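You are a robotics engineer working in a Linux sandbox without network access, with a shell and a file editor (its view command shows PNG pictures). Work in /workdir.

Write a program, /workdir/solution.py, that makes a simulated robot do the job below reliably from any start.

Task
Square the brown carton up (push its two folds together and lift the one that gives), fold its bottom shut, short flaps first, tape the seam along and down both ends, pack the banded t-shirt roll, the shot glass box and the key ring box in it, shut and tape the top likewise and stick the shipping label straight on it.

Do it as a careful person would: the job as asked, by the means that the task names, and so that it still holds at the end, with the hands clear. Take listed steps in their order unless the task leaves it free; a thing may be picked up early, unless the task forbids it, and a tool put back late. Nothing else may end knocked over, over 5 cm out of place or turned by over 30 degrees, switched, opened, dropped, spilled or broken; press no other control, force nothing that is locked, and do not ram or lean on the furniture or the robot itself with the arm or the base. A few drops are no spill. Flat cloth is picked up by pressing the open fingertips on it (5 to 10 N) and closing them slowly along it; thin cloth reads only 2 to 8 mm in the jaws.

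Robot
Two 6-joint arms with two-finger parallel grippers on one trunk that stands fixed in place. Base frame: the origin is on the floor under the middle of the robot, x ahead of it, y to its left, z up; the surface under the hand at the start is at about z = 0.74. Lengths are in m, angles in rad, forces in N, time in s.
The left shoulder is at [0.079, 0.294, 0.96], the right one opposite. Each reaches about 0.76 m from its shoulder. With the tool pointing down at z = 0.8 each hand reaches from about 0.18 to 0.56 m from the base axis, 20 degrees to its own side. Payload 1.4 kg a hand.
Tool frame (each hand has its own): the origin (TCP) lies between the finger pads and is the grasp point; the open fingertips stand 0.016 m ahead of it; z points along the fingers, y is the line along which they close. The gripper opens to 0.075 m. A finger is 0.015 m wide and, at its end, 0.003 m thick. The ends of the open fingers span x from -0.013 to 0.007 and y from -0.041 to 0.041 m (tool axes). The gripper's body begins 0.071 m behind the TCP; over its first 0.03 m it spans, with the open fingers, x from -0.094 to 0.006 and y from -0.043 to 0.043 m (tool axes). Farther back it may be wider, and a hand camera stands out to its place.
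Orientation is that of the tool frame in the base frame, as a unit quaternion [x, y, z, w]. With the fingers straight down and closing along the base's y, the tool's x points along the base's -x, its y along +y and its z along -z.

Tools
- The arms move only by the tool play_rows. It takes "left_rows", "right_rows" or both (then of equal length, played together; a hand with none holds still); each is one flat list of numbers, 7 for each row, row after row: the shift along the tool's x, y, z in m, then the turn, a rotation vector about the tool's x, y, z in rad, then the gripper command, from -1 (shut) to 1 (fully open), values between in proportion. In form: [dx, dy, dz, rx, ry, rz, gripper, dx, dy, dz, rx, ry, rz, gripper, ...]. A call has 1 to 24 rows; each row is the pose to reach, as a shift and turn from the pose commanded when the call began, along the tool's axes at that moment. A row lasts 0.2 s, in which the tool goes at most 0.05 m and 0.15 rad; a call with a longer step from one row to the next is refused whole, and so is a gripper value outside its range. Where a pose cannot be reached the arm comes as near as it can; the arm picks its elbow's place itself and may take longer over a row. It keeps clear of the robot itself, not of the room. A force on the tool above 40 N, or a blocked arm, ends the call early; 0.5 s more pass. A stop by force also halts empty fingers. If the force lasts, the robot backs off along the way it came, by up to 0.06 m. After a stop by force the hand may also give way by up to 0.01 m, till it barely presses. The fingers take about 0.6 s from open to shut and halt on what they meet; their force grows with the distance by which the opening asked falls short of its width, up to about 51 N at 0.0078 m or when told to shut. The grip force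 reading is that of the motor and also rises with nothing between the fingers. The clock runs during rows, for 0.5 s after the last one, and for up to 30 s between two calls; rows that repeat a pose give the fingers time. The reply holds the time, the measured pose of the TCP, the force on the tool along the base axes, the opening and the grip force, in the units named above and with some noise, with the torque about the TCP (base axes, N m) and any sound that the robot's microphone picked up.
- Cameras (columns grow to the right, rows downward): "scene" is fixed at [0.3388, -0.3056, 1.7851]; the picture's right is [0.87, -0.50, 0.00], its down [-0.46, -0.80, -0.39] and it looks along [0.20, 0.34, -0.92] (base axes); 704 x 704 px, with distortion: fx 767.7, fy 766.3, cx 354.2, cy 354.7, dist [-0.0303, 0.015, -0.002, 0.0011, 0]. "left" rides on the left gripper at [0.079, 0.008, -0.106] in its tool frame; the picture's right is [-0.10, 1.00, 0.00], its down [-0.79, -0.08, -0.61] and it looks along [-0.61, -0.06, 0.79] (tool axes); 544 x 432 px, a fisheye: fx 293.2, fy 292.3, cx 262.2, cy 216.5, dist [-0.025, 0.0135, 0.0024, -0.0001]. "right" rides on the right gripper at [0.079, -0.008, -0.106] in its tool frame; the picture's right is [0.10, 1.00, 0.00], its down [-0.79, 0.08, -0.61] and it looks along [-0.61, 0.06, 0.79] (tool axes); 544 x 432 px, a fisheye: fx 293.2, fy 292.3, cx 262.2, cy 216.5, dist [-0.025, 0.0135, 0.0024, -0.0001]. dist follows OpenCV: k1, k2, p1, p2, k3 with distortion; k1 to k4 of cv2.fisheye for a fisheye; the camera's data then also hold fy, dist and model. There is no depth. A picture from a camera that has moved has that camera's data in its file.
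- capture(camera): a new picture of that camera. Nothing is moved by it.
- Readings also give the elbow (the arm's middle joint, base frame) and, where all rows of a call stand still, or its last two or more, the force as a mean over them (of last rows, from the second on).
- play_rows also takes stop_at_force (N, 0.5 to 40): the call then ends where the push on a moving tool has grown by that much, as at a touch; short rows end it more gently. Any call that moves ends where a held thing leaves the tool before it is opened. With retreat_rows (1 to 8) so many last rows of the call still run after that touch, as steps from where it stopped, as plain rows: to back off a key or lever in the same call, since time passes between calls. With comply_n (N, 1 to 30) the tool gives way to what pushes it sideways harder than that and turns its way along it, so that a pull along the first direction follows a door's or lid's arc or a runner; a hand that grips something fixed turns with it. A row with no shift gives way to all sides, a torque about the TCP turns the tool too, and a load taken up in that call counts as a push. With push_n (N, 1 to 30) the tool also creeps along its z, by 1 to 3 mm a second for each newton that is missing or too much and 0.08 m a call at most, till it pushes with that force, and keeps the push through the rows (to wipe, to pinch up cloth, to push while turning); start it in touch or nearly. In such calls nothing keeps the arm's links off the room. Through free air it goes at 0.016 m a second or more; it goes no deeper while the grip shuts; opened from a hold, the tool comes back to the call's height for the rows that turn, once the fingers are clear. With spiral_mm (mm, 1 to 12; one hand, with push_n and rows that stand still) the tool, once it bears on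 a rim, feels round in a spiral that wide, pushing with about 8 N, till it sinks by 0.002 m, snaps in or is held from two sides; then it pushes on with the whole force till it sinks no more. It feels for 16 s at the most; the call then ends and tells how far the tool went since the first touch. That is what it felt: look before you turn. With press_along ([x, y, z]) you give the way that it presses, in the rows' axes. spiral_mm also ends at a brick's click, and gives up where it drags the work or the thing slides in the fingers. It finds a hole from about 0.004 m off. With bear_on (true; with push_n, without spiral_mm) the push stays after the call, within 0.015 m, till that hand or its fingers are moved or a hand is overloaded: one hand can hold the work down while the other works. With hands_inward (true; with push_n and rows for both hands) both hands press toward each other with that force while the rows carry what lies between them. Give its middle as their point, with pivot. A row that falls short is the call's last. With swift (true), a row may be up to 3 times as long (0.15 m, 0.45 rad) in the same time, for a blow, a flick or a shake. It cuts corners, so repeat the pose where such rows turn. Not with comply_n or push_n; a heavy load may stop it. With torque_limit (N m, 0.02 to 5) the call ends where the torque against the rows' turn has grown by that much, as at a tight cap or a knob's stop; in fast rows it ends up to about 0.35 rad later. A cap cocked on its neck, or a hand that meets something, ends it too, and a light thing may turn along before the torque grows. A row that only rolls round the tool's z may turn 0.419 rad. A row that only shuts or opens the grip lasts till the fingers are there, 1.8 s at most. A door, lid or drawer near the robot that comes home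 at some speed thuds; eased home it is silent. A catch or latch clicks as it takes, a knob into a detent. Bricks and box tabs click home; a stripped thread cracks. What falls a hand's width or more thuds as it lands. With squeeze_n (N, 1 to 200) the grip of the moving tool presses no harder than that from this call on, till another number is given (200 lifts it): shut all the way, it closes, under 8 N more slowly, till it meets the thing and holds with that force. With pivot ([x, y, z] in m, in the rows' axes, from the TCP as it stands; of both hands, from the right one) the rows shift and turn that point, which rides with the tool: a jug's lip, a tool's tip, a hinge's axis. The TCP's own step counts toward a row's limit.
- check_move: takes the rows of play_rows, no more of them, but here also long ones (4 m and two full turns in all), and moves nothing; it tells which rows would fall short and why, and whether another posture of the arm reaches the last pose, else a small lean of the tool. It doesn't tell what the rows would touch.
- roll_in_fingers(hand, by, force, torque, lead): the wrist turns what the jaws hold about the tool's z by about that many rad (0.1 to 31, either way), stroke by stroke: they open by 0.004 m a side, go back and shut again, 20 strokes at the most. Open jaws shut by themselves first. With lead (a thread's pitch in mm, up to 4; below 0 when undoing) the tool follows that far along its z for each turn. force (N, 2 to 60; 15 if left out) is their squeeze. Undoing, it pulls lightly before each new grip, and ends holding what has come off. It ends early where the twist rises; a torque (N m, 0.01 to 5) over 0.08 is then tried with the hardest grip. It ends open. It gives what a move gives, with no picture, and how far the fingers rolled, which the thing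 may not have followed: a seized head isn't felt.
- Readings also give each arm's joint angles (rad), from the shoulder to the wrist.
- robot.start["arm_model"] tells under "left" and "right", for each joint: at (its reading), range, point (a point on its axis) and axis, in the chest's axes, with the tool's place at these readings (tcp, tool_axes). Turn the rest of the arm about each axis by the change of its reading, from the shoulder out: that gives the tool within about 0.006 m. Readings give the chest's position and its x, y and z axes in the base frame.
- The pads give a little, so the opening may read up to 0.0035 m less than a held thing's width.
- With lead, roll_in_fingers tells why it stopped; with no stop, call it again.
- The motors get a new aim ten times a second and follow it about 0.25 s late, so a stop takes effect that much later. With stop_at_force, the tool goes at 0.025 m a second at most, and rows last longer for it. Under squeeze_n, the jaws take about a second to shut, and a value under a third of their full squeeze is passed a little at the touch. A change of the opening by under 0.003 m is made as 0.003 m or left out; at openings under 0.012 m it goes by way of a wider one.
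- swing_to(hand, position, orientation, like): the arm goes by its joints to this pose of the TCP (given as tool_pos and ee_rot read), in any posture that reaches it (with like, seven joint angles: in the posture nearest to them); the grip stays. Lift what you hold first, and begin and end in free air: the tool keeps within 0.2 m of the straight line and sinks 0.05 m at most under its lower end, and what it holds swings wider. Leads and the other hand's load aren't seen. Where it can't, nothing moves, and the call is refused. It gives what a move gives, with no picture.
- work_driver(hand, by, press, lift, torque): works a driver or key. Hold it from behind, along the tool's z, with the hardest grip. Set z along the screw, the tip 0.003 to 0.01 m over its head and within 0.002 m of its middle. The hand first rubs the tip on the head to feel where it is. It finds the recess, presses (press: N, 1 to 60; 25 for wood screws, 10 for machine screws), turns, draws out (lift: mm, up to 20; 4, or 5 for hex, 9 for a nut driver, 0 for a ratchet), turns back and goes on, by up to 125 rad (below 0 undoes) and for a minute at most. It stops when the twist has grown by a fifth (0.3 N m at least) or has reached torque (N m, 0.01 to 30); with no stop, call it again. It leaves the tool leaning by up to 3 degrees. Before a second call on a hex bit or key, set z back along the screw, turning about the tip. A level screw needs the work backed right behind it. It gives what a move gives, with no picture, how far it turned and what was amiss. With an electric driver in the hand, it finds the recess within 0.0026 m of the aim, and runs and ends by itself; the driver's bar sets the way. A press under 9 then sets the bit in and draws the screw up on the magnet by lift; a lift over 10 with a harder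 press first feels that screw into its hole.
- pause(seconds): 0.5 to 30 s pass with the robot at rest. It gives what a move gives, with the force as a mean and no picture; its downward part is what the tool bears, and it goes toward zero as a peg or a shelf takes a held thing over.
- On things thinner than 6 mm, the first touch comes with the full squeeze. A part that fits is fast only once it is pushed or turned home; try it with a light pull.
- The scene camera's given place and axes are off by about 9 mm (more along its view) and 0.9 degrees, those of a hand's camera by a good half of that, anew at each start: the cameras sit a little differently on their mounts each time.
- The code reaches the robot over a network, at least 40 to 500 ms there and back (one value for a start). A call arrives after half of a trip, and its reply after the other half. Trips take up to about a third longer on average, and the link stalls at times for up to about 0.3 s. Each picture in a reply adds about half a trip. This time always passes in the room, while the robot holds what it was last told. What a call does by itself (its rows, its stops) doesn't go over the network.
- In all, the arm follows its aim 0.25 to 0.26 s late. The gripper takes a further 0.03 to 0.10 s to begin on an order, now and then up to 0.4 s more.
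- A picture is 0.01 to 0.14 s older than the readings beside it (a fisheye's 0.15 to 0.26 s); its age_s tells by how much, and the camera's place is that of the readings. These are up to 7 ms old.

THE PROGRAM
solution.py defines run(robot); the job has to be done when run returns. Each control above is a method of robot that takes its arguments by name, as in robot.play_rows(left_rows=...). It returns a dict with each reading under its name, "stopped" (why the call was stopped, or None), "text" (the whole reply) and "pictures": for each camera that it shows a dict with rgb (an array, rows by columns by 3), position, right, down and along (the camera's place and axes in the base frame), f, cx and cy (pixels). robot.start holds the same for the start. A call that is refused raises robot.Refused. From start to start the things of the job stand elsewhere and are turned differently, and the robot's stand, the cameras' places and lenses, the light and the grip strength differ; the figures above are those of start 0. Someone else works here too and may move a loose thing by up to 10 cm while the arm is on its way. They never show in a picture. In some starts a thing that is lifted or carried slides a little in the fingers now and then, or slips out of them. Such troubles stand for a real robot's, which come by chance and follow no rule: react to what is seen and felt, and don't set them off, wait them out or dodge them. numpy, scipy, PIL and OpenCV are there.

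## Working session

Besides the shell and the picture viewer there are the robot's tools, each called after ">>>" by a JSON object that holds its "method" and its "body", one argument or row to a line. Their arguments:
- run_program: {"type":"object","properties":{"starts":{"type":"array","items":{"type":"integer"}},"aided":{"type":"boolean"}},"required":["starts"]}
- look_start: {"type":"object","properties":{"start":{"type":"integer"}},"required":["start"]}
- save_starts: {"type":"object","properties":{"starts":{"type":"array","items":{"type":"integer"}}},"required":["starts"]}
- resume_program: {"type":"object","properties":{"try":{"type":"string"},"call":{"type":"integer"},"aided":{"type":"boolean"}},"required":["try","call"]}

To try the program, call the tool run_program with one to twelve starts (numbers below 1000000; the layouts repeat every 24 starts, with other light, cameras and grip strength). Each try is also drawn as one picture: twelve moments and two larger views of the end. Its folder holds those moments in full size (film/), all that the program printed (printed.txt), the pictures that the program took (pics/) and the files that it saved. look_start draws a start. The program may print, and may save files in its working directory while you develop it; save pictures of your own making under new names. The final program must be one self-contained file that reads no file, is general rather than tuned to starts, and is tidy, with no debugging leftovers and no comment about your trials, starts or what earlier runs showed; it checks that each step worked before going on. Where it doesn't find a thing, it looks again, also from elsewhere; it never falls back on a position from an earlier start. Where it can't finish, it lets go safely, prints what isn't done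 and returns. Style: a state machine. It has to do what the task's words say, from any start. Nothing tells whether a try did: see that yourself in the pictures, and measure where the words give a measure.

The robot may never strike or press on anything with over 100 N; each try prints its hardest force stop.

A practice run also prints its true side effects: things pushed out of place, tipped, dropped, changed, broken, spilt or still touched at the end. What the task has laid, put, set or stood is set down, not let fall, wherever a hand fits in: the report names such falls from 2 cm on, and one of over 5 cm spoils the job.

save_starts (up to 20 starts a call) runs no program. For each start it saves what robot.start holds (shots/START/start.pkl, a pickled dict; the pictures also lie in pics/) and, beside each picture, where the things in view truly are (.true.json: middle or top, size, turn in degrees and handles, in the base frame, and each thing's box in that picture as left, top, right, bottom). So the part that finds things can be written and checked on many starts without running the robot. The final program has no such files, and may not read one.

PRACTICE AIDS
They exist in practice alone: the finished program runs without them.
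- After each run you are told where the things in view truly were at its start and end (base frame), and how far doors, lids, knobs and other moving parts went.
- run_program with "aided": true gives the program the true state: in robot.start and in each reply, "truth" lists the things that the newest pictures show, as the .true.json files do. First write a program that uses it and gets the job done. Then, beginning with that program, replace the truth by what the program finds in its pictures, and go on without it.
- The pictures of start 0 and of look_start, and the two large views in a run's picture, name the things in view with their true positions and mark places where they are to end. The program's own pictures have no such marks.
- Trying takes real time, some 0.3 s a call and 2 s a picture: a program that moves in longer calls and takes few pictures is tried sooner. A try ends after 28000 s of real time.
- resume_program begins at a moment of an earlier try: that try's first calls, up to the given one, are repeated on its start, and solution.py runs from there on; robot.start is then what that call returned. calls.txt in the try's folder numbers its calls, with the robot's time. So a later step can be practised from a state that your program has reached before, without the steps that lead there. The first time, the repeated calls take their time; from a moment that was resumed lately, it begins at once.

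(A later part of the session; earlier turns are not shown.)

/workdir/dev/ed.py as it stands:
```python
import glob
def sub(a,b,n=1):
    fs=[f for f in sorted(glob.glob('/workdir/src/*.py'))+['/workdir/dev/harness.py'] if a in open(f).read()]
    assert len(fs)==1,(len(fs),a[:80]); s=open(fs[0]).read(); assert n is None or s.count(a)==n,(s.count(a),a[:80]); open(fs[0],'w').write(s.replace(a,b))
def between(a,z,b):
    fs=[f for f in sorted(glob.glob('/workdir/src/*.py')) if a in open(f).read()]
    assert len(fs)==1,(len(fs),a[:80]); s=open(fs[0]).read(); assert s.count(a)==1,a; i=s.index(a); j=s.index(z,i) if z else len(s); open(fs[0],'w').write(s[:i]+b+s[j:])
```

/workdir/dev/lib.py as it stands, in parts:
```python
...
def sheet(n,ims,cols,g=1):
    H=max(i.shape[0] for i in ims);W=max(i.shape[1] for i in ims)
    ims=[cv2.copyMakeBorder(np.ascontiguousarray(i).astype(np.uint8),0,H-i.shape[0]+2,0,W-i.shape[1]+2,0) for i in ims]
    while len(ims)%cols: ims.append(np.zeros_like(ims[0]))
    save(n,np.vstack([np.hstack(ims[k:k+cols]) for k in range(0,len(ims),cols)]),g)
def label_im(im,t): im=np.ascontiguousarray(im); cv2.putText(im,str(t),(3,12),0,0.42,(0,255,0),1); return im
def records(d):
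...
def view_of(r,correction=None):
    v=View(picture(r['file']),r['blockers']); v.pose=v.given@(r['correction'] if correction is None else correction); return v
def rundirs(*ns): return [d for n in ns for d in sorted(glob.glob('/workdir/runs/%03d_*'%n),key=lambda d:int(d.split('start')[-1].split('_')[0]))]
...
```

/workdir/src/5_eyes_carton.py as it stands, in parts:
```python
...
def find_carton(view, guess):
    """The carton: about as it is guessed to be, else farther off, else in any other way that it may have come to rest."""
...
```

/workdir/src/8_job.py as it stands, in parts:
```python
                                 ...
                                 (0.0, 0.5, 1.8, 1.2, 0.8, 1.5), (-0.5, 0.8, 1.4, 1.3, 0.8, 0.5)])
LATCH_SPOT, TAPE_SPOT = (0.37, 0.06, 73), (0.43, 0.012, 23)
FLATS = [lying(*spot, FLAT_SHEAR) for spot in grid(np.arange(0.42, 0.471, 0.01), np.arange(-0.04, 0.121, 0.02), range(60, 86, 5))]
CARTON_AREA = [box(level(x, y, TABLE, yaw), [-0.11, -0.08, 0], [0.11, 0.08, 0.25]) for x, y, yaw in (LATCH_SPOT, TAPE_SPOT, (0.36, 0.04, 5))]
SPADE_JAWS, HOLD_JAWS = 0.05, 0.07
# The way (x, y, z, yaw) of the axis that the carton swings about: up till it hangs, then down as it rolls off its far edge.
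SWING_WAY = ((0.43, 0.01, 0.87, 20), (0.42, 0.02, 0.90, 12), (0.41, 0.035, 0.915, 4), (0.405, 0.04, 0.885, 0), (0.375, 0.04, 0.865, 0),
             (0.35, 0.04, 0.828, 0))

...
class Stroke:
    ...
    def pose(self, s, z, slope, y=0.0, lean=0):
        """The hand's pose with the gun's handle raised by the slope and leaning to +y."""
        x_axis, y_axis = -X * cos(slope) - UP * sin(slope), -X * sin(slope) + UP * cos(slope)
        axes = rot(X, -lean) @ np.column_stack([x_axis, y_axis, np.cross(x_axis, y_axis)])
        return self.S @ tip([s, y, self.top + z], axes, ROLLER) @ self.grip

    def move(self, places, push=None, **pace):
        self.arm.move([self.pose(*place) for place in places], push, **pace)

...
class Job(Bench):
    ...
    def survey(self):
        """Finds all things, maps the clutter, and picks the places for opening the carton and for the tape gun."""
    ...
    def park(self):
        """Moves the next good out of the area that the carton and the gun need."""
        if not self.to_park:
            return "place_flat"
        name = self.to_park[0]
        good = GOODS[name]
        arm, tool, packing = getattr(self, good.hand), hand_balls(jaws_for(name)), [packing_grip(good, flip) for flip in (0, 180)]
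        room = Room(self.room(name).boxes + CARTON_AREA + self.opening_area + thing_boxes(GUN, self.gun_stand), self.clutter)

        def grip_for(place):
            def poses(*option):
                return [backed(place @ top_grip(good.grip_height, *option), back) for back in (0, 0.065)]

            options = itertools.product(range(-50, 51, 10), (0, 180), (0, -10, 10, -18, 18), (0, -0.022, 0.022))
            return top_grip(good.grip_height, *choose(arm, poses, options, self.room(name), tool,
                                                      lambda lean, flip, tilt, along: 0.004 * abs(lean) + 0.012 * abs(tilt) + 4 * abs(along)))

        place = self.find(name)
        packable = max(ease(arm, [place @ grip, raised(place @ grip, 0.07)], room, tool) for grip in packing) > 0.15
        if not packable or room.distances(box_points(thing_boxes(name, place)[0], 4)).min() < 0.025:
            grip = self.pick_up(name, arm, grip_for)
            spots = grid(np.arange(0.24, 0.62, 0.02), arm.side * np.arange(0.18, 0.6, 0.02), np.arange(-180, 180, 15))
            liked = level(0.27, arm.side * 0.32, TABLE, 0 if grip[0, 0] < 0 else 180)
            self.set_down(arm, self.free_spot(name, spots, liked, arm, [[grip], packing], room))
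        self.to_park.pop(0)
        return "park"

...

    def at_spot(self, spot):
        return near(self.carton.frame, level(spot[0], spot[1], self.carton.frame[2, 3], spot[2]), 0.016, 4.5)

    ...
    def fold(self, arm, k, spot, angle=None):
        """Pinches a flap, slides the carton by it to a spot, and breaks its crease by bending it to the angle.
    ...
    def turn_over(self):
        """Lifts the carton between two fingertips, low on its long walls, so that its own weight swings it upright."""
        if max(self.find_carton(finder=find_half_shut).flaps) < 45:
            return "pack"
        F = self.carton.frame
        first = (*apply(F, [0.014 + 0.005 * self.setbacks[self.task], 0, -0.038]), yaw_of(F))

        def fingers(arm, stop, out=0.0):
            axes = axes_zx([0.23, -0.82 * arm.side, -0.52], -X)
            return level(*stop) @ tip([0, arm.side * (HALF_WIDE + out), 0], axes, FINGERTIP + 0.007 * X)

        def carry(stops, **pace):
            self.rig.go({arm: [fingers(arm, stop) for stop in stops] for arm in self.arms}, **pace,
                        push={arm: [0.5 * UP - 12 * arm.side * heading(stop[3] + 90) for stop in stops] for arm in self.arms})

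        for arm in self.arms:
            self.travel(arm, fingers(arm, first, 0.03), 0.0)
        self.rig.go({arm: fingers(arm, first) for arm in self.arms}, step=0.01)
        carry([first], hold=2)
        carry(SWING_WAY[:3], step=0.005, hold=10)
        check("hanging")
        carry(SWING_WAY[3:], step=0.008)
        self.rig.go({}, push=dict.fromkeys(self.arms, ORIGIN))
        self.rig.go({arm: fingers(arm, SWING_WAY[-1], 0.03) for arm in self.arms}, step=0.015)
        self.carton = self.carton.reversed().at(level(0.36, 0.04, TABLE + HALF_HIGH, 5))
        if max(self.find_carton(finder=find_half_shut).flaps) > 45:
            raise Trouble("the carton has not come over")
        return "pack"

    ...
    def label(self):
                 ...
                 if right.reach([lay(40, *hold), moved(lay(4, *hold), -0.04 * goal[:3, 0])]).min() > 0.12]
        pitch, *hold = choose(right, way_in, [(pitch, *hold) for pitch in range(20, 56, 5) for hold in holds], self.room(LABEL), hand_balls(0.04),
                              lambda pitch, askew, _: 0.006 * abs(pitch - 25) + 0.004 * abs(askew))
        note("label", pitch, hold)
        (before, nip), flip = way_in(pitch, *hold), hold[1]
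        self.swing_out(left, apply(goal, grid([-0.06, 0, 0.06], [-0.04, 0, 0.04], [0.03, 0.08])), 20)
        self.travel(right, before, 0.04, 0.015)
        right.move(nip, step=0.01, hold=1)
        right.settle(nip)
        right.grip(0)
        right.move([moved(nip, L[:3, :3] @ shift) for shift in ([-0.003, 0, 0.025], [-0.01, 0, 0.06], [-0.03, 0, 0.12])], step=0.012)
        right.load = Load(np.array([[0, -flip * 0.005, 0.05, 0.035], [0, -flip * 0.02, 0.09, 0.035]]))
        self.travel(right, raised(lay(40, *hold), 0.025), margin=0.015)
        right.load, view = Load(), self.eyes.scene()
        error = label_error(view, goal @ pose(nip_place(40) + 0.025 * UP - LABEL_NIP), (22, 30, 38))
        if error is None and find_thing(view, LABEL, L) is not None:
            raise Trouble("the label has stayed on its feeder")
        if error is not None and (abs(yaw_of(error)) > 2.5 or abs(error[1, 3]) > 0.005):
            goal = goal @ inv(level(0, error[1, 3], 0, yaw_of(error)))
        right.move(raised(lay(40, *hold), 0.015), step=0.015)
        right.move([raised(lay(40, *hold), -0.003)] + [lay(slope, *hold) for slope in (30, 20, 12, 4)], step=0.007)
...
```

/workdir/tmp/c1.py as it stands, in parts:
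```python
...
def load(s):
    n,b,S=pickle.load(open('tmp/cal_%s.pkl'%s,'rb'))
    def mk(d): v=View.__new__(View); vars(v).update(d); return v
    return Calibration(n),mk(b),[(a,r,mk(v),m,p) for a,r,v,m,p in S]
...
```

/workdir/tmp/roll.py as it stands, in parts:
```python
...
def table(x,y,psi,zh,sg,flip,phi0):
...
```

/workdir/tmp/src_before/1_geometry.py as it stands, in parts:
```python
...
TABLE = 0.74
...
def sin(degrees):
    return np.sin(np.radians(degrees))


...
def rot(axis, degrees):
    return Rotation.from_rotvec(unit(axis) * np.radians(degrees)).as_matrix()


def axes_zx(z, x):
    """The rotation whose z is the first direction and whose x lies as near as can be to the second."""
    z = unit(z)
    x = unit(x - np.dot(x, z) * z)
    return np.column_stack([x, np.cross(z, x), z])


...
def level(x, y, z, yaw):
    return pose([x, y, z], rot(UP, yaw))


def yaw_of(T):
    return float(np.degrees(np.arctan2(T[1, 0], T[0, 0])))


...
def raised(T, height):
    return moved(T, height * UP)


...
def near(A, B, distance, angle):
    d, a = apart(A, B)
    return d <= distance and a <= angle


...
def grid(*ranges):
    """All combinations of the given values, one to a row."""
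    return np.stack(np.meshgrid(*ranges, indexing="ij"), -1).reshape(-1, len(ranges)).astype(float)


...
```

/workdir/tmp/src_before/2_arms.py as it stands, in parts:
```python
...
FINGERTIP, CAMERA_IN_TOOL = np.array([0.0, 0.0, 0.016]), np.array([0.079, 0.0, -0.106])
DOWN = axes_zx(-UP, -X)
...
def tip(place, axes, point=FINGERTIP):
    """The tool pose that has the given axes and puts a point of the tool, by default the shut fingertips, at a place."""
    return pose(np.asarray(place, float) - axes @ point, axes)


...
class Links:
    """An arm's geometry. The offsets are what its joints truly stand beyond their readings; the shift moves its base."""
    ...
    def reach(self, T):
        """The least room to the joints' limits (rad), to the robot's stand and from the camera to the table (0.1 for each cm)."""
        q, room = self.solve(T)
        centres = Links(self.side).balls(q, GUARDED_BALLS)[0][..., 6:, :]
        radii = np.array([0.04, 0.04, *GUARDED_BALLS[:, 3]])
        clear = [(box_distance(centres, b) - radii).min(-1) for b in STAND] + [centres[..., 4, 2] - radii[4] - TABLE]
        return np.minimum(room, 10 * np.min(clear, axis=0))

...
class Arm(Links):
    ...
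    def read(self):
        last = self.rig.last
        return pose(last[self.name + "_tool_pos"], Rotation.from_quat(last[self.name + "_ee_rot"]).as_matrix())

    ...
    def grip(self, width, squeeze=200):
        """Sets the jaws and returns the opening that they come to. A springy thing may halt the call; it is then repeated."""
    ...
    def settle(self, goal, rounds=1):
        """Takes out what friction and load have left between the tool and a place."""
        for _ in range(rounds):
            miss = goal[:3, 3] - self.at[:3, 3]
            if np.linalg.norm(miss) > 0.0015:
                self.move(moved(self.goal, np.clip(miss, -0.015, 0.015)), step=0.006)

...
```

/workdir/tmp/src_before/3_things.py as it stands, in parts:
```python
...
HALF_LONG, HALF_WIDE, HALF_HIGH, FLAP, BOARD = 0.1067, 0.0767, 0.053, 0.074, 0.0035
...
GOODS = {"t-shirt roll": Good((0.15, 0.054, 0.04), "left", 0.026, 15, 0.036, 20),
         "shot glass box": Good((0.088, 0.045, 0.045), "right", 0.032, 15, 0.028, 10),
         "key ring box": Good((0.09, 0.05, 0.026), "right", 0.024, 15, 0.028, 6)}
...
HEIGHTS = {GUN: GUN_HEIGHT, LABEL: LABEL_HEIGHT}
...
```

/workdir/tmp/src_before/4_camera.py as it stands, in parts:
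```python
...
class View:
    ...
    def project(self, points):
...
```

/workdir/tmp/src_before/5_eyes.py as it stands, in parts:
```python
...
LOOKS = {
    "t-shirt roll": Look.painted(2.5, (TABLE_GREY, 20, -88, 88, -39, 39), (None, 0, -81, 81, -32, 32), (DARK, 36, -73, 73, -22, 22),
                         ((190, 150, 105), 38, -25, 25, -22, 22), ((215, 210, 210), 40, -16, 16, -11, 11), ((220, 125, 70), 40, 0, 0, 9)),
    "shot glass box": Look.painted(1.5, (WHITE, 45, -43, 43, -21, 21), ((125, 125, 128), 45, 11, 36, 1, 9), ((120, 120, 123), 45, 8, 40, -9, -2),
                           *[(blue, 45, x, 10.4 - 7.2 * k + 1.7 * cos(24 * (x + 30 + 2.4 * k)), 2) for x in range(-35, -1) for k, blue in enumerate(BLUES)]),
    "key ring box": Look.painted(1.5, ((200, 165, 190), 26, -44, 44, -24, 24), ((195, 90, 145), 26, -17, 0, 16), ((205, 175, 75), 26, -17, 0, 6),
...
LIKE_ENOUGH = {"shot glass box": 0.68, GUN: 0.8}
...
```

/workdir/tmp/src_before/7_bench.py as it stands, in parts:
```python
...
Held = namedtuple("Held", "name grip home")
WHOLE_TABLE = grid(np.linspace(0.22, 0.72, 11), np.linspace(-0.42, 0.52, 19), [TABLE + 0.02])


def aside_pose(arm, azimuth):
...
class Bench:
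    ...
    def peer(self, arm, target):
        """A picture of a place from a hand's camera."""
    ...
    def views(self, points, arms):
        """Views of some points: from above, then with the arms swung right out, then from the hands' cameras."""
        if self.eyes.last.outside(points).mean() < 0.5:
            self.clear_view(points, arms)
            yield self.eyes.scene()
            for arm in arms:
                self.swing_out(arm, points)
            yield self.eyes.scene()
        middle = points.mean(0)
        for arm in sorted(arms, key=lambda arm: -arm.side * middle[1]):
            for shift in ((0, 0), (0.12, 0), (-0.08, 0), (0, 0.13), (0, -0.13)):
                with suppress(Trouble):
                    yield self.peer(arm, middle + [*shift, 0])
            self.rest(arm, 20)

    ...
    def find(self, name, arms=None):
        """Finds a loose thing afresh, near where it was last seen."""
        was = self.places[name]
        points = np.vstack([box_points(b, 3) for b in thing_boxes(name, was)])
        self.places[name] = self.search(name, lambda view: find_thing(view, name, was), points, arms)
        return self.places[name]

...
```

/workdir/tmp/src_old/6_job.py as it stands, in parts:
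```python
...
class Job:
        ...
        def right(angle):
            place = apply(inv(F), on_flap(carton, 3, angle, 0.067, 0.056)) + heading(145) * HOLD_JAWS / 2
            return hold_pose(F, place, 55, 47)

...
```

```bash
cd /workdir; grep " label " runs/112_start103/moves.txt | cut -c1-170 | head -12; echo; for s in 21 23 100 101 210 218 220 251 256; do grep " label " runs/112_start$s/moves.txt | grep " r " | sed -n 3,6p | cut -c1-150; echo; done
```

```text
#478 label 2157 r 4 at [ 288 -382  999] F [ 4 -2  2] q [-0.35 -0.23  0.    1.94  1.12  1.57  0.03] gap 0.0694
#480 label 2175 l 4 at [ 303  384 1000] F [-1  0 -1] q [-0.35 -0.22  0.    1.92  1.08  1.56 -0.05] gap 0.0597
#481 label 2176 r 16 at [ 406 -259  848] F [-1  0  2] q [ 0.48  0.22  0.    2.68 -0.59  2.13 -1.08] gap 0.0398
#482 label 2177 r 5 at [ 435 -268  825] F [-1  0  0] q [ 0.4   0.39  0.    2.6  -0.71  2.08 -1.14] gap 0.0398
#483 label 2178 r 1 at [ 439 -268  825] F [-4 -1  3] q [ 0.4   0.4   0.    2.59 -0.71  2.08 -1.15] gap 0.0398
#484 label 2179 r 5 at [ 442 -268  834] F [-1  1  1] q [ 0.4   0.39  0.    2.58 -0.73  2.1  -1.15] gap 0.0004
#487 label 2179 r 4 at [ 442 -268  833] F [-4  2  5] q [ 0.4   0.39  0.    2.58 -0.74  2.1  -1.16] gap 0.0004
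#488 label 2180 r 12 at [ 409 -261  941] F [ 0  0 -2] q [ 0.46 -0.14  0.    2.51 -0.07  2.12 -1.1 ] gap 0.0004
#489 label 2182 r 11 at [388  19 937] F [ 0 -2  1] q [ 1.06  0.28  0.    2.28 -0.49  2.15 -1.25] gap 0.0004
#491 label 2189 r 1 at [385  27 926] F [-2 -6  1] q [ 1.07  0.32  0.    2.27 -0.52  2.16 -1.25] gap 0.0004
#492 label 2190 r 13 at [366  22 863] F [2 0 2] q [ 1.12  0.51  0.    2.37 -0.81  2.2  -1.22] gap 0.0004
#493 label 2191 l 13 at [428  53 891] F [-2  0  0] q [ 0.5   0.39  0.    1.76  0.46  1.13 -0.56] gap 0.0398

#535 label 2178 r 1 at [ 594 -186  821] F [-1 -1  2] q [ 0.44  0.79  0.    2.02 -0.82  2.05 -1.31] gap 0.0395
#536 label 2179 r 5 at [ 596 -186  827] F [-2 -1  1] q [ 0.44  0.79  0.    2.02 -0.84  2.07 -1.32] gap 0.0003
#537 label 2180 r 12 at [ 564 -185  940] F [ 1  0 -1] q [ 0.47  0.38  0.    2.09 -0.45  2.08 -1.29] gap 0.0003
#538 label 2182 r 9 at [385  28 939] F [ 0 -1  1] q [ 1.11  0.26  0.    2.26 -0.49  2.22 -1.21] gap 0.0003

#516 label 2177 r 5 at [ 541 -222  825] F [-2  0  0] q [ 0.36  0.74  0.    2.22 -0.88  1.93 -1.44] gap 0.0394
#517 label 2178 r 1 at [ 541 -224  819] F [-2  0  2] q [ 0.35  0.75  0.    2.22 -0.88  1.92 -1.44] gap 0.0394
#518 label 2179 r 5 at [ 544 -223  827] F [-2  1  2] q [ 0.36  0.75  0.    2.22 -0.91  1.93 -1.44] gap 0.0003
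#519 label 2180 r 12 at [ 512 -224  939] F [ 1 -1 -2] q [ 0.38  0.27  0.    2.3  -0.47  1.94 -1.43] gap 0.0003

#600 label 2178 r 1 at [ 657 -185  820] F [-2  0  2] q [ 0.32  0.93  0.    1.74 -0.68  1.78 -1.43] gap 0.0396
#601 label 2179 r 5 at [ 660 -184  826] F [-3  0  2] q [ 0.32  0.93  0.    1.73 -0.69  1.79 -1.43] gap 0.0002
#602 label 2180 r 12 at [ 628 -189  941] F [ 6  1 -1] q [ 0.33  0.55  0.    1.85 -0.4   1.79 -1.43] gap 0.0002
#603 label 2182 r 11 at [391  26 941] F [0 0 2] q [ 1.06  0.28  0.    2.25 -0.48  2.15 -1.24] gap 0.0004

#496 label 2178 r 1 at [ 567 -130  823] F [ 0 -1  3] q [ 0.39  0.66  0.    2.1  -0.65  1.55 -1.26] gap 0.0396
#497 label 2179 r 5 at [ 571 -127  836] F [-1 -1  2] q [ 0.4   0.65  0.    2.1  -0.68  1.56 -1.27] gap 0.0
#498 label 2180 r 12 at [ 537 -131  938] F [-2 -1 -3] q [ 0.42  0.26  0.    2.11 -0.26  1.57 -1.25] gap 0.0
#499 label 2182 r 7 at [395  23 940] F [0 0 1] q [ 0.9   0.17  0.    2.44 -0.68  1.66 -1.29] gap 0.0

#519 label 2178 r 1 at [ 597 -161  823] F [-1 -1  1] q [ 0.16  0.78  0.    2.09 -0.92  1.53  1.58] gap 0.0394
#520 label 2179 r 5 at [ 599 -160  829] F [-2  0  2] q [ 0.16  0.79  0.    2.09 -0.94  1.52  1.59] gap 0.0003
#521 label 2180 r 12 at [ 569 -167  941] F [ 1  1 -2] q [ 0.16  0.34  0.    2.18 -0.56  1.52  1.59] gap 0.0003
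#522 label 2182 r 9 at [391  19 940] F [-1 -1  0] q [ 0.82  0.12  0.    2.48 -0.62  1.93  1.78] gap 0.0003

#514 label 2178 r 1 at [ 595 -232  822] F [-2  0  2] q [ 0.17  0.8   0.    2.07 -0.78  1.96  1.69] gap 0.0396
#515 label 2179 r 5 at [ 597 -232  827] F [-4 -1  2] q [ 0.17  0.79  0.    2.07 -0.79  1.96  1.68] gap 0.0002
#516 label 2180 r 12 at [ 565 -224  941] F [ 1 -1 -1] q [ 0.2   0.35  0.    2.15 -0.4   1.98  1.7 ] gap 0.0002
#517 label 2182 r 10 at [388  28 941] F [-3 -4  1] q [ 0.8   0.21  0.    2.39 -0.52  1.92  1.66] gap 0.0002

#617 label 2178 r 1 at [ 654 -186  822] F [-4  0  1] q [ 0.32  0.92  0.    1.76 -0.69  1.79 -1.42] gap 0.0397
#618 label 2179 r 5 at [ 657 -184  830] F [-2  0  2] q [ 0.32  0.92  0.    1.76 -0.7   1.79 -1.43] gap 0.0003
#619 label 2180 r 12 at [ 626 -189  939] F [ 1  0 -3] q [ 0.33  0.54  0.    1.86 -0.4   1.8  -1.42] gap 0.0003
#620 label 2182 r 11 at [391  23 941] F [1 1 1] q [ 1.05  0.28  0.    2.26 -0.48  2.15 -1.22] gap 0.0003

#515 label 2178 r 1 at [ 583 -282  827] F [-2  0  1] q [-0.18  0.79  0.    1.53  0.26  1.08  0.84] gap 0.0395
#516 label 2179 r 5 at [ 591 -283  841] F [-3  1  3] q [-0.18  0.77  0.    1.52  0.25  1.06  0.86] gap 0.0003
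#517 label 2180 r 12 at [ 560 -299  942] F [ 0  2 -2] q [-0.22  0.56  0.    1.43  0.63  1.06  0.8 ] gap 0.0003
#518 label 2182 r 13 at [386  27 941] F [ 0 -2  3] q [ 0.86  0.14  0.    2.46 -0.62  1.97  1.74] gap 0.0003

#508 label 2178 r 1 at [ 597 -255  820] F [-6 -2  2] q [ 0.04  0.76  0.    2.17 -0.9   1.2  -1.69] gap 0.0396
#509 label 2179 r 5 at [ 599 -255  828] F [-3  0  4] q [ 0.04  0.74  0.    2.17 -0.91  1.19 -1.69] gap 0.0002
#510 label 2180 r 12 at [ 572 -268  941] F [ 3  0 -1] q [ 0.01  0.29  0.    2.24 -0.51  1.18 -1.7 ] gap 0.0002
#511 label 2182 r 11 at [388  27 940] F [ 0 -1  0] q [ 1.08  0.29  0.    2.25 -0.48  2.18 -1.19] gap 0.0002
```

```bash
cd /workdir; cat > tmp/t1.py <<'E'
exec(open('dev/lib.py').read())
A=[]
for d in rundirs(103,107,112):
    f=sorted(glob.glob(d+'/ck_*survey.pkl'))
    if f:
        k=pickle.load(open(f[0],'rb')); A.append([Links(a['side'],a['offsets'],a['base']-np.array([0.06,0.3*a['side'],0.96])) for a in k['arms']])
pickle.dump([[(a.side,a.offsets,a.base) for a in p] for p in A],open('tmp/arms.pkl','wb'))
print(len(A), 'base x', np.percentile([a.base[0] for p in A for a in p],[0,5,50,95,100]))
def way_in(inside,good,low,arm,steeper,last=0):
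    stops = ((0, 0, 0.225, -10, 15), (-0.02, 0.5, 0.13, 5, good.lean), (-0.02, 0.7, 0.09, 9, good.lean),(-0.007, 0.85, 0.06, 8, good.lean), (-0.01, 1, 0, 7, good.lean))
    return [inside @ pose([x, -arm.side * share * good.side, max(z, low)], rot(X, -arm.side * lean) @ rot(Y, pitch - (steeper if z > 0 else last)) @ DOWN) for x, share, z, pitch, lean in stops]
for sp in ((0.37,0.04,7),(0.355,0.04,7),(0.355,0.025,7),(0.355,0.025,-7),(0.345,0.025,7),(0.345,0.025,-7),(0.33,0.025,7),(0.33,0.025,-7),(0.345,0.01,0)):
    inside=level(sp[0],sp[1],TABLE+2*BOARD,sp[2]); out=[]
    for name,low,h in (("t-shirt roll",0.029,0),("shot glass box",0.035,1),("key ring box",0.072,1)):
        r=[max(p[h].reach(np.array(way_in(inside,GOODS[name],low,p[h],st))).min() for st in (0,4,8)) for p in A]; out.append(np.percentile(r,[0,10,50]).round(2))
    print(sp,*out)
def fingers(arm, stop, out=0.0):
    axes = axes_zx([0.23, -0.82 * arm.side, -0.52], -X)
    return level(*stop) @ tip([0, arm.side * (HALF_WIDE + out), 0], axes, FINGERTIP + 0.007 * X)
for stop in (*SWING_WAY,(0.335,0.025,0.828,0),(0.325,0.025,0.828,0),(0.36,0.025,0.865,0),(0.39,0.025,0.885,0),(0.40,0.025,0.915,4)):
    print(stop,[np.percentile([p[h].reach(np.array([fingers(p[h],stop),fingers(p[h],stop,0.03)])).min() for p in A],[0,50]).round(2) for h in (0,1)])
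E
python3 tmp/t1.py
```

```text
33 base x [0.038 0.045 0.065 0.077 0.078]
(0.37, 0.04, 7) [0.56 0.63 0.69] [0.19 0.2  0.39] [0.01 0.02 0.21]
(0.355, 0.04, 7) [0.57 0.64 0.7 ] [0.33 0.33 0.52] [0.15 0.15 0.34]
(0.355, 0.025, 7) [0.56 0.63 0.69] [0.43 0.43 0.58] [0.23 0.23 0.39]
(0.355, 0.025, -7) [0.55 0.62 0.69] [0.5  0.51 0.61] [0.32 0.32 0.47]
(0.345, 0.025, 7) [0.57 0.63 0.69] [0.47 0.47 0.6 ] [0.27 0.28 0.43]
(0.345, 0.025, -7) [0.56 0.63 0.69] [0.53 0.53 0.62] [0.36 0.36 0.5 ]
(0.33, 0.025, 7) [0.58 0.6  0.64] [0.52 0.52 0.63] [0.33 0.33 0.47]
(0.33, 0.025, -7) [0.57 0.6  0.64] [0.55 0.55 0.63] [0.41 0.41 0.55]
(0.345, 0.01, 0) [0.55 0.62 0.69] [0.53 0.53 0.64] [0.36 0.36 0.5 ]
(0.43, 0.01, 0.87, 20) [array([0.49, 0.52]), array([0.5 , 0.52])]
(0.42, 0.02, 0.9, 12) [array([0.67, 0.7 ]), array([0.53, 0.56])]
(0.41, 0.035, 0.915, 4) [array([0.56, 0.6 ]), array([0.6 , 0.63])]
(0.405, 0.04, 0.885, 0) [array([0.52, 0.56]), array([0.66, 0.69])]
(0.375, 0.04, 0.865, 0) [array([0.52, 0.56]), array([0.67, 0.7 ])]
(0.35, 0.04, 0.828, 0) [array([0.52, 0.56]), array([0.58, 0.62])]
(0.335, 0.025, 0.828, 0) [array([0.4 , 0.47]), array([0.45, 0.52])]
(0.325, 0.025, 0.828, 0) [array([0.31, 0.39]), array([0.37, 0.44])]
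(0.36, 0.025, 0.865, 0) [array([0.54, 0.58]), array([0.65, 0.67])]
(0.39, 0.025, 0.885, 0) [array([0.54, 0.58]), array([0.64, 0.67])]
(0.4, 0.025, 0.915, 4) [array([0.57, 0.62]), array([0.59, 0.62])]
```

```bash
cd /workdir; cat src/5_eyes.py; cat > tmp/t2.py <<'E'
exec(open('dev/lib.py').read())
R={r['n']:r for r in records('runs/112_start247') if r['kind']=='view'}
ims=[]
for n in (56,62,66,70):
    v=view_of(R[n]); im=v.rgb.copy(); u=v.project([0.28,0.068,0.77]).astype(int); cv2.circle(im,tuple(u.tolist()),45,(255,0,0),1); print(n,v.eye,u)
    ims.append(label_im(cv2.resize(im,None,fx=0.65,fy=0.65,interpolation=cv2.INTER_AREA),n))
sheet('a',ims,2,0.8)
E
python3 tmp/t2.py
```

```text
# ------------------------------------------------------------------------------------------------------------ seeing

def polish(score, start, steps, halvings=4):
    """Climbs from a start to the nearest peak of a score that takes many rows of parameters at once."""
    best, steps = np.array(start, float), np.array(steps, float)
    stencil = grid(*[(0, -1, 1)] * len(best))
    for _ in range(60):
        tries = best + stencil * steps
        scores = score(tries)
        k = int(np.argmax(scores))
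        best = tries[k]
        if k == 0:
            steps, halvings = steps / 2, halvings - 1
            if halvings < 0:
                break
    return best, float(scores[k])


def placed(points, spots):
    """Points of a thing's own frame for each row (x, y, yaw) of spots."""
    x, y, yaw = (spots[:, i, None] for i in range(3))
    a, b, z = points.T
    return np.stack([x + a * cos(yaw) - b * sin(yaw), y + a * sin(yaw) + b * cos(yaw), z + 0 * x], -1)


class Look:
    """How a thing looks from above: points of its top, in its own frame but at their true heights, and their tones.
    Points that stand for the table around it also have the direction that leads away from it."""

    def __init__(self, points, colours, cell=0.004, outward=None):
        self.points, self.tones, self.cell, self.outward = points, colours, cell, outward

    @classmethod
    def painted(cls, spacing, *patches):
        """Patches painted one over the other, each (colour, height, x0, x1, y0, y1) or (colour, height, x, y, radius),
        in mm. A colour of None leaves the patch out, and TABLE_GREY stands for the table."""
        ticks = np.arange(-260 + spacing / 2, 260, spacing)
        points = grid(ticks, ticks, [0])
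        colours, (x, y, _) = np.zeros((len(points), 4)), points.T
        for colour, height, *shape in patches:
            if len(shape) == 3:
                inside = np.hypot(x - shape[0], y - shape[1]) <= shape[2]
            else:
                inside = (shape[0] <= x) & (x <= shape[1]) & (shape[2] <= y) & (y <= shape[3])
            colours[inside], points[inside, 2] = (*colour, 1) if colour else 0, height
        used = colours[:, 3] > 0
        soft = cv2.GaussianBlur(colours.reshape(len(ticks), -1, 4), (0, 0), 1.1 / spacing).reshape(-1, 4)[used]
        points, on_thing = points[used] / 1000, (colours[used, :3] != TABLE_GREY).any(1)
        flat = points * [1, 1, 0]
        outward = flat - flat[on_thing][KDTree(flat[on_thing]).query(flat)[1]]
        return cls(points + TABLE * UP, tones(soft[:, :3] / soft[:, 3:]), max(0.004, 0.002 * spacing),
                   outward / (np.linalg.norm(outward, axis=1, keepdims=True) + 1e-9))

    def likeness(self, view, points, shown=slice(None)):
        """How well the picture matches at each set of places for the points: 1 if fully, 0 if not at all."""
        seen, wanted = view.sample(view.tones, points[..., shown, :]), self.tones[shown]
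        seen, wanted = seen - seen.mean(-2, keepdims=True), wanted - wanted.mean(0)
        return 2 * (seen * wanted).sum((-1, -2)) / ((seen ** 2).sum((-1, -2)) + (wanted ** 2).sum())

    def candidates(self, view, low, high, count=5):
        """The spots between two corners where the thing is most likely to lie."""
        n = int(np.linalg.norm(self.points[:, :2], axis=1).max() / self.cell) + 1
        xs, ys = (np.arange(a - n * self.cell, b + n * self.cell, self.cell / 2) for a, b in zip(low, high))
        plan = view.sample(view.tones, grid(xs, ys, [np.median(self.points[:, 2])])).reshape(len(xs), len(ys), 3)
        plan = cv2.resize(plan, None, fx=0.5, fy=0.5, interpolation=cv2.INTER_AREA)
        yaws, scores = np.arange(0, 360, 10), []
        for yaw in yaws:
            cells = tuple(np.round(placed(self.points, np.array([[0, 0, yaw]]))[0, :, :2] / self.cell).astype(int).T + n)
            mask, pattern = np.zeros((2 * n + 1,) * 2, np.float32), np.zeros((2 * n + 1,) * 2 + (3,), np.float32)
            np.add.at(mask, cells, 1 / len(self.points))
            np.add.at(pattern, cells, (self.tones - self.tones.mean(0)) / len(self.points))
            means = [cv2.matchTemplate(image, mask, cv2.TM_CCORR) for image in (*cv2.split(plan), (plan ** 2).sum(-1))]
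            spread = means[3] - sum(mean ** 2 for mean in means[:3])
            scores.append(2 * cv2.matchTemplate(plan, pattern, cv2.TM_CCORR) / (spread + self.tones.var(0).sum()))
        scores, spots = np.array(scores), []
        for _ in range(count):
            k, i, j = np.unravel_index(np.argmax(scores), scores.shape)
            spots.append((low[0] + i * self.cell, low[1] + j * self.cell, yaws[k]))
            scores[np.abs(wrapped(yaws - yaws[k])) < 60, max(i - 5, 0):i + 6, max(j - 5, 0):j + 6] = -1
        return np.array(spots)

    def fit(self, view, spot, least_shown=0.88, core=0.075):
        """The spot (x, y, yaw) nearby that matches best, and its likeness, if enough of the thing's core is in sight."""
        ray = rot(UP, -spot[2]) @ (view.eye - [*spot[:2], TABLE])
        past_sides = np.abs(self.outward @ ray / ray[2]) * (self.points[:, 2] - TABLE)
        points, radii = self.points + self.outward * past_sides[:, None], np.linalg.norm(self.points[:, :2], axis=1)
        shown = view.shows(placed(points, np.array([spot]))[0])
        if min(shown[radii < core].mean(), shown.mean() + 0.3) < least_shown:
            return None, -1.0
        steps = self.cell * np.array([1, 1, np.degrees(1 / radii.mean())])
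        return polish(lambda spots: self.likeness(view, placed(points, spots), shown), spot, steps, 5)

    def find(self, view, low=(0.18, -0.55), high=(0.78, 0.62)):
        return max((self.fit(view, spot) for spot in self.candidates(view, low, high)), key=lambda match: match[1])


TABLE_GREY, WHITE, DARK, RED, AMBER, BROWN = (140, 140, 140), (190, 190, 190), (42, 43, 47), (160, 52, 48), (150, 95, 42), (150, 116, 80)
BLUES = (125, 160, 175), (85, 132, 162), (62, 98, 145), (50, 62, 108)
LOOKS = {
    "t-shirt roll": Look.painted(2.5, (TABLE_GREY, 20, -88, 88, -39, 39), (None, 0, -81, 81, -32, 32), (DARK, 36, -73, 73, -22, 22),
                         ((190, 150, 105), 38, -25, 25, -22, 22), ((215, 210, 210), 40, -16, 16, -11, 11), ((220, 125, 70), 40, 0, 0, 9)),
    "shot glass box": Look.painted(1.5, (WHITE, 45, -43, 43, -21, 21), ((125, 125, 128), 45, 11, 36, 1, 9), ((120, 120, 123), 45, 8, 40, -9, -2),
                           *[(blue, 45, x, 10.4 - 7.2 * k + 1.7 * cos(24 * (x + 30 + 2.4 * k)), 2) for x in range(-35, -1) for k, blue in enumerate(BLUES)]),
    "key ring box": Look.painted(1.5, ((200, 165, 190), 26, -44, 44, -24, 24), ((195, 90, 145), 26, -17, 0, 16), ((205, 175, 75), 26, -17, 0, 6),
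                         ((135, 112, 132), 26, 15, 38, 1, 11), ((135, 112, 132), 26, 13, 40, -11, -1)),
    GUN: Look.painted(3, (TABLE_GREY, 25, -75, 55, -33, 33), (None, 0, -68, 60, -22, 22), (RED, 44, -58, 58, -10, 10), (AMBER, 53, 127, 27, 52),
              (RED, 55, 127, 27, 37), (DARK, 56, 234, -33, 10)),
    LABEL: Look.painted(2, (DARK, 75, -30, 80, -56, 56), (WHITE, 75, -57, 57, -38, 38), ((115, 115, 115), 75, -45, -21, -26, 26),
                ((155, 155, 155), 75, 10, 50, -15, 33))}
LIKE_ENOUGH = {"shot glass box": 0.68, GUN: 0.8}
FLAT_LOOK = Look.painted(4, (TABLE_GREY, 5, -205, 205, -147, 147), (BROWN, 8, -182, 182, -125, 125), ((70, 55, 40), 10, 28, 32, -122, -52),
                 ((70, 55, 40), 10, 28, 32, 52, 122))


PRINT_LOOK = Look.painted(1.5, (WHITE, 0, -38, 36, -34, 34), ((115, 115, 115), 0, -38, -21, -26, 26),
                          *[((140, 140, 140), 0, x - 1.6, x + 1.6, low, 31) for x, low in ((-6, -30), (3, -32), (14, -10), (21, -30), (28, -6))])


def find_thing(view, name, was=None):
    """The pose of a loose thing, within a hand's length of where it was if that is given."""
    spot, likeness = LOOKS[name].find(view, *([] if was is None else [was[:2, 3] - 0.15, was[:2, 3] + 0.15]))
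    return level(spot[0], spot[1], HEIGHTS.get(name, TABLE), spot[2]) if likeness > LIKE_ENOUGH.get(name, 0.74) else None


def still_there(view, name, place):
    """Whether the part of a thing that is in sight shows at the given place."""
    spot, likeness = LOOKS[name].fit(view, (*place[:2, 3], yaw_of(place)), 0.4)
    return likeness > 0.62 and near(level(spot[0], spot[1], place[2, 3], spot[2]), place, 0.008, 6)


def find_flat(view):
    """The flat carton. Only its slots tell one fold from the other, so both ways round are tried on the same part of the picture."""
    spot, likeness = FLAT_LOOK.find(view, (0.25, -0.2), (0.68, 0.3))
    if likeness > 0.5:
        spot, likeness = max((FLAT_LOOK.fit(view, spot + [0, 0, turn], 0.85, 0.3) for turn in (0, 180)), key=lambda match: match[1])
    return lying(*spot, FLAT_SHEAR) if likeness > 0.5 else None


def label_error(view, frame, droops=(0,)):
    """How the label's print is shifted and turned from a frame. While it hangs it droops from its nip by about one of the angles."""
    def points(rows):
        x, y, _ = np.moveaxis(placed(PRINT_LOOK.points, rows) - LABEL_NIP, -1, 0)
        return apply(frame, LABEL_NIP + np.stack([x * cos(rows[:, 3:]), y, -x * sin(rows[:, 3:])], -1))

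    def likeness(rows):
        return PRINT_LOOK.likeness(view, points(rows), shown)

    shown = ~view.outside(points(np.array([[0, 0, 0, np.mean(droops)]]))[0])
    if shown.mean() < 0.8:
        return None
    starts = []
    for droop in droops:
        rows = grid(np.arange(-0.018, 0.019, 0.002), np.arange(-0.02, 0.021, 0.008), range(-20, 21, 4), [droop])
        starts.append(polish(likeness, rows[np.argmax(likeness(rows))], (0.001, 0.002, 1, 2 * (droop > 0))))
    (x, y, turn, droop), score = max(starts, key=lambda start: start[1])
    note("label print", 1000 * x, 1000 * y, turn, droop, score)
    return level(x, y, 0, turn) if score > 0.6 and max(abs(x), abs(y)) < 0.024 else None


def gun_grip(view, tool):
    """The grip on the gun, which may have slid and turned between the pads, from the amber roll under the hand's camera."""
    gun, ring = tool @ inv(TAPE_GRIP), np.array([heading(a) for a in range(0, 360, 6)])

    def slip(x, y, turn):
        return pose(TAPE_GRIP[:3, 3] + [x, y, 0], rot(Y, turn)) @ pose(-TAPE_GRIP[:3, 3])

    def contrast(slips, width):
        circles = ROLL_TOP + ring[:, None] * np.array([[0.0535 - width], [0.0535 + width]])
        points = np.array([apply(gun @ slip(*numbers), circles) for numbers in slips])
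        step, shown = np.diff(view.sample(view.tones, points), axis=-2)[..., 0, :], ~view.outside(points, 12).any(-1)
        return (np.clip(np.abs(step[..., 0]) - step[..., 2], -0.3, 0.6) * shown).sum(-1) / (shown.sum(-1) + 3)

    slips = grid(np.linspace(-0.018, 0.018, 13), (-0.002, 0.001), range(-15, 16, 3))
    best = slips[np.argmax(contrast(slips, 0.002))]
    for width in (0.001, 0.0005, 0.00025):
        best = polish(lambda tries: contrast(tries, width), best, (width, width, 1000 * width), 3)[0]
    if contrast([best], 0.001)[0] < 0.36:
        raise Trouble("the tape gun does not sit in the hand as it should")
    return inv(slip(*best)) @ TAPE_GRIP


def clutter_map(views, boxes):
    """For each cell of the table, the distance to the nearest cell that no view shows bare or under one of the boxes."""
    cells = grid(*[corner + MAP_CELL * np.arange(n) for corner, n in zip(MAP_CORNER, MAP_SHAPE)], [TABLE])
    bare, known = np.zeros(len(cells), bool), np.zeros(len(cells), bool)
    for view in views:
        light = cv2.GaussianBlur(np.log(view.rgb.astype(np.float32).mean(-1) + 8), (0, 0), 1.0)
        slope = np.hypot(cv2.Sobel(light, -1, 1, 0), cv2.Sobel(light, -1, 0, 1)) / 8
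        shown, brightness = view.shows(cells), view.sample(light, cells)
        smooth = shown & (view.sample(cv2.dilate(slope, np.ones((3, 3))), cells) < 0.09)
        bare |= smooth & (brightness > np.percentile(brightness[smooth], 70) - 0.85)
        known |= np.any([view.behind(cells, shape, 0.014) for shape in boxes], 0) & ~view.outside(cells)
    free = (bare | known | (cells[:, 0] < TABLE_EDGE + 0.02)).reshape(MAP_SHAPE).astype(np.uint8)
    _, islands, sizes, _ = cv2.connectedComponentsWithStats(1 - free)
    free[sizes[islands, cv2.CC_STAT_AREA] < 12] = 1
    return cv2.distanceTransform(free, cv2.DIST_L2, 5) * MAP_CELL


56 [-0.351  1.154  2.292] [395 436]
62 [0.376 0.295 0.999] [-1  2]
66 [0.298 0.296 0.998] [19 79]
70 [0.384 0.193 0.999] [66  0]
```

View /workdir/tmp/a.png

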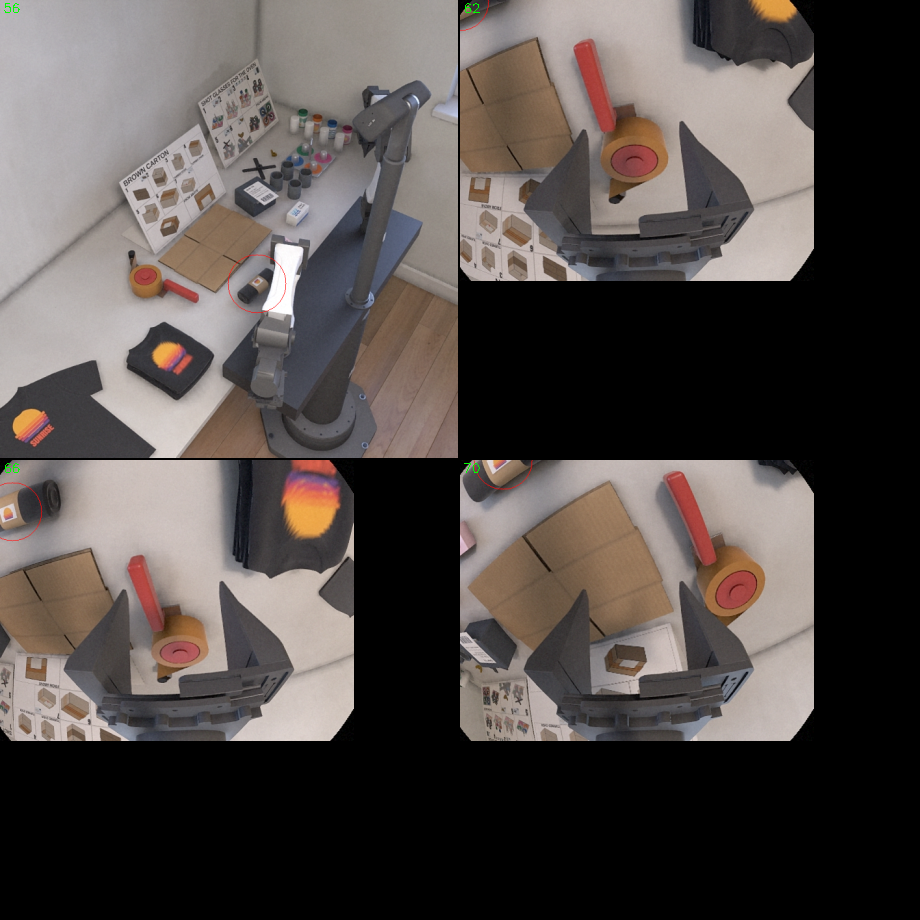

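```bash
cd /workdir; cat > tmp/e.py <<'E'
exec(open('dev/ed.py').read())
sub("""        for arm in sorted(arms, key=lambda arm: -arm.side * middle[1]):
            for shift in ((0, 0), (0.12, 0), (-0.08, 0), (0, 0.13), (0, -0.13)):
                with suppress(Trouble):
                    yield self.peer(arm, middle + [*shift, 0])
""","""        lookouts = LOOKOUTS[np.argsort(np.linalg.norm(LOOKOUTS - middle, axis=1))]
        for arm in sorted(arms, key=lambda arm: -arm.side * middle[1]):
            for spot in (middle, *lookouts[arm.side * lookouts[:, 1] >= 0]):
                with suppress(Trouble):
                    yield self.peer(arm, spot)
""")
sub("""[TABLE + 0.02])
""","""[TABLE + 0.02])
LOOKOUTS = grid((0.32, 0.46, 0.6), (-0.36, -0.18, 0, 0.18, 0.36), [TABLE + 0.02])
""")
sub('''    """The pose of a loose thing, within a hand's length of where it was if that is given."""
    spot, likeness = LOOKS[name].find(view, *([] if was is None else [was[:2, 3] - 0.15, was[:2, 3] + 0.15]))
    return level(spot[0], spot[1], HEIGHTS.get(name, TABLE), spot[2]) if likeness > LIKE_ENOUGH.get(name, 0.74) else None
''','''    """The pose of a loose thing: near where it was, if that is given, or else anywhere on the table."""
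    for area in [(was[:2, 3] - 0.15, was[:2, 3] + 0.15), ()] if was is not None else [()]:
        spot, likeness = LOOKS[name].find(view, *area)
        if likeness > LIKE_ENOUGH.get(name, 0.74):
            return level(spot[0], spot[1], HEIGHTS.get(name, TABLE), spot[2])
    return None
''')
sub("LATCH_SPOT, TAPE_SPOT = (0.37, 0.06, 73), (0.43, 0.012, 23)","LATCH_SPOT, TAPE_SPOT, PACK_SPOT = (0.37, 0.06, 73), (0.43, 0.012, 23), (0.35, 0.025, 2)")
sub("(LATCH_SPOT, TAPE_SPOT, (0.36, 0.04, 5))]","(LATCH_SPOT, TAPE_SPOT, PACK_SPOT)]")
sub("""(0.41, 0.035, 0.915, 4), (0.405, 0.04, 0.885, 0), (0.375, 0.04, 0.865, 0),
             (0.35, 0.04, 0.828, 0))""","""(0.39, 0.022, 0.915, 4), (0.385, 0.025, 0.885, 0), (0.355, 0.025, 0.865, 0),
             (0.33, 0.025, 0.828, 0))""")
sub("level(0.36, 0.04, TABLE + HALF_HIGH, 5)","level(*PACK_SPOT[:2], TABLE + HALF_HIGH, PACK_SPOT[2])")
sub("""        self.find(name)
        inside = level(*self.find_carton().frame[:2, 3], TABLE + 2 * BOARD, yaw_of(self.carton.frame))
""","""        self.find(name)
        self.find_carton()
        if not self.at_spot(PACK_SPOT, 0.025, 14):
            self.fold(self.right, 3, PACK_SPOT)
        inside = level(*self.carton.frame[:2, 3], TABLE + 2 * BOARD, yaw_of(self.carton.frame))
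""")
sub("""    def at_spot(self, spot):
        return near(self.carton.frame, level(spot[0], spot[1], self.carton.frame[2, 3], spot[2]), 0.016, 4.5)""",
"""    def at_spot(self, spot, distance=0.016, angle=4.5):
        return near(self.carton.frame, level(spot[0], spot[1], self.carton.frame[2, 3], spot[2]), distance, angle)""")
sub("""        right.settle(nip)
        right.grip(0)
""","""        right.settle(nip)
        right.grip(0.016)
        right.move(raised(right.goal, 0.012 * sin(pitch)))
        right.grip(0)
""")
E
python3 tmp/e.py; cat dev/dryall; cat dev/build; grep -n "find_thing(" src/*.py | cut -c1-170
```

```text
#!/bin/bash
cd /workdir; A=("$@"); H=$(( (${#A[@]}+1)/2 ))
timeout 570 dev/dryrun $X ${A[@]:0:$H} > tmp/o1.txt & sleep 1; timeout 570 dev/dryrun $X ${A[@]:$H} > tmp/o2.txt; wait
cat tmp/o1.txt tmp/o2.txt | grep -v "cpu \|== END None" | cut -c1-150 | awk '{k=$1 $2 $3 $4; if($1=="start"){delete seen} if(!(k in seen))print; seen[k]=1}'
#!/usr/bin/env python3
# build [run:call] [NAME=value ...]   -> dev solution.py
import sys,glob,base64,py_compile
s="".join(open(f).read() for f in sorted(glob.glob('/workdir/src/*.py')))+open('/workdir/dev/harness.py').read()
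for a in sys.argv[1:]:
    if '=' in a: s+=a+"\n"
    elif a.endswith('.py'): s+=open(a).read()
    else:
        r,*st,n=a.split(':'); f=glob.glob('/workdir/runs/%03d_start%s/ck_%04d_*.pkl'%(int(r),st[0] if st else '*',int(n)))[0]
        s+='RESUME = %r\n'%base64.b64encode(open(f,'rb').read()).decode(); print('resume',f.split('/')[-2],'call',int(n),f.split('/')[-1])
open('/workdir/solution.py','w').write(s); py_compile.compile('/workdir/solution.py',doraise=True)
src/5_eyes.py:119:def find_thing(view, name, was=None):
src/7_bench.py:103:        self.places[name] = self.search(name, lambda view: find_thing(view, name, was), points, arms)
src/8_job.py:234:        places = {name: T for name in LOOKS if (T := find_thing(scene, name)) is not None}
src/8_job.py:260:            places[name] = find_thing(view, name)
src/8_job.py:263:                places[name] = self.search(name, lambda other: find_thing(other, name), table[side * table[:, 1] > 0])
src/8_job.py:797:        if error is None and find_thing(view, LABEL, L) is not None:
```

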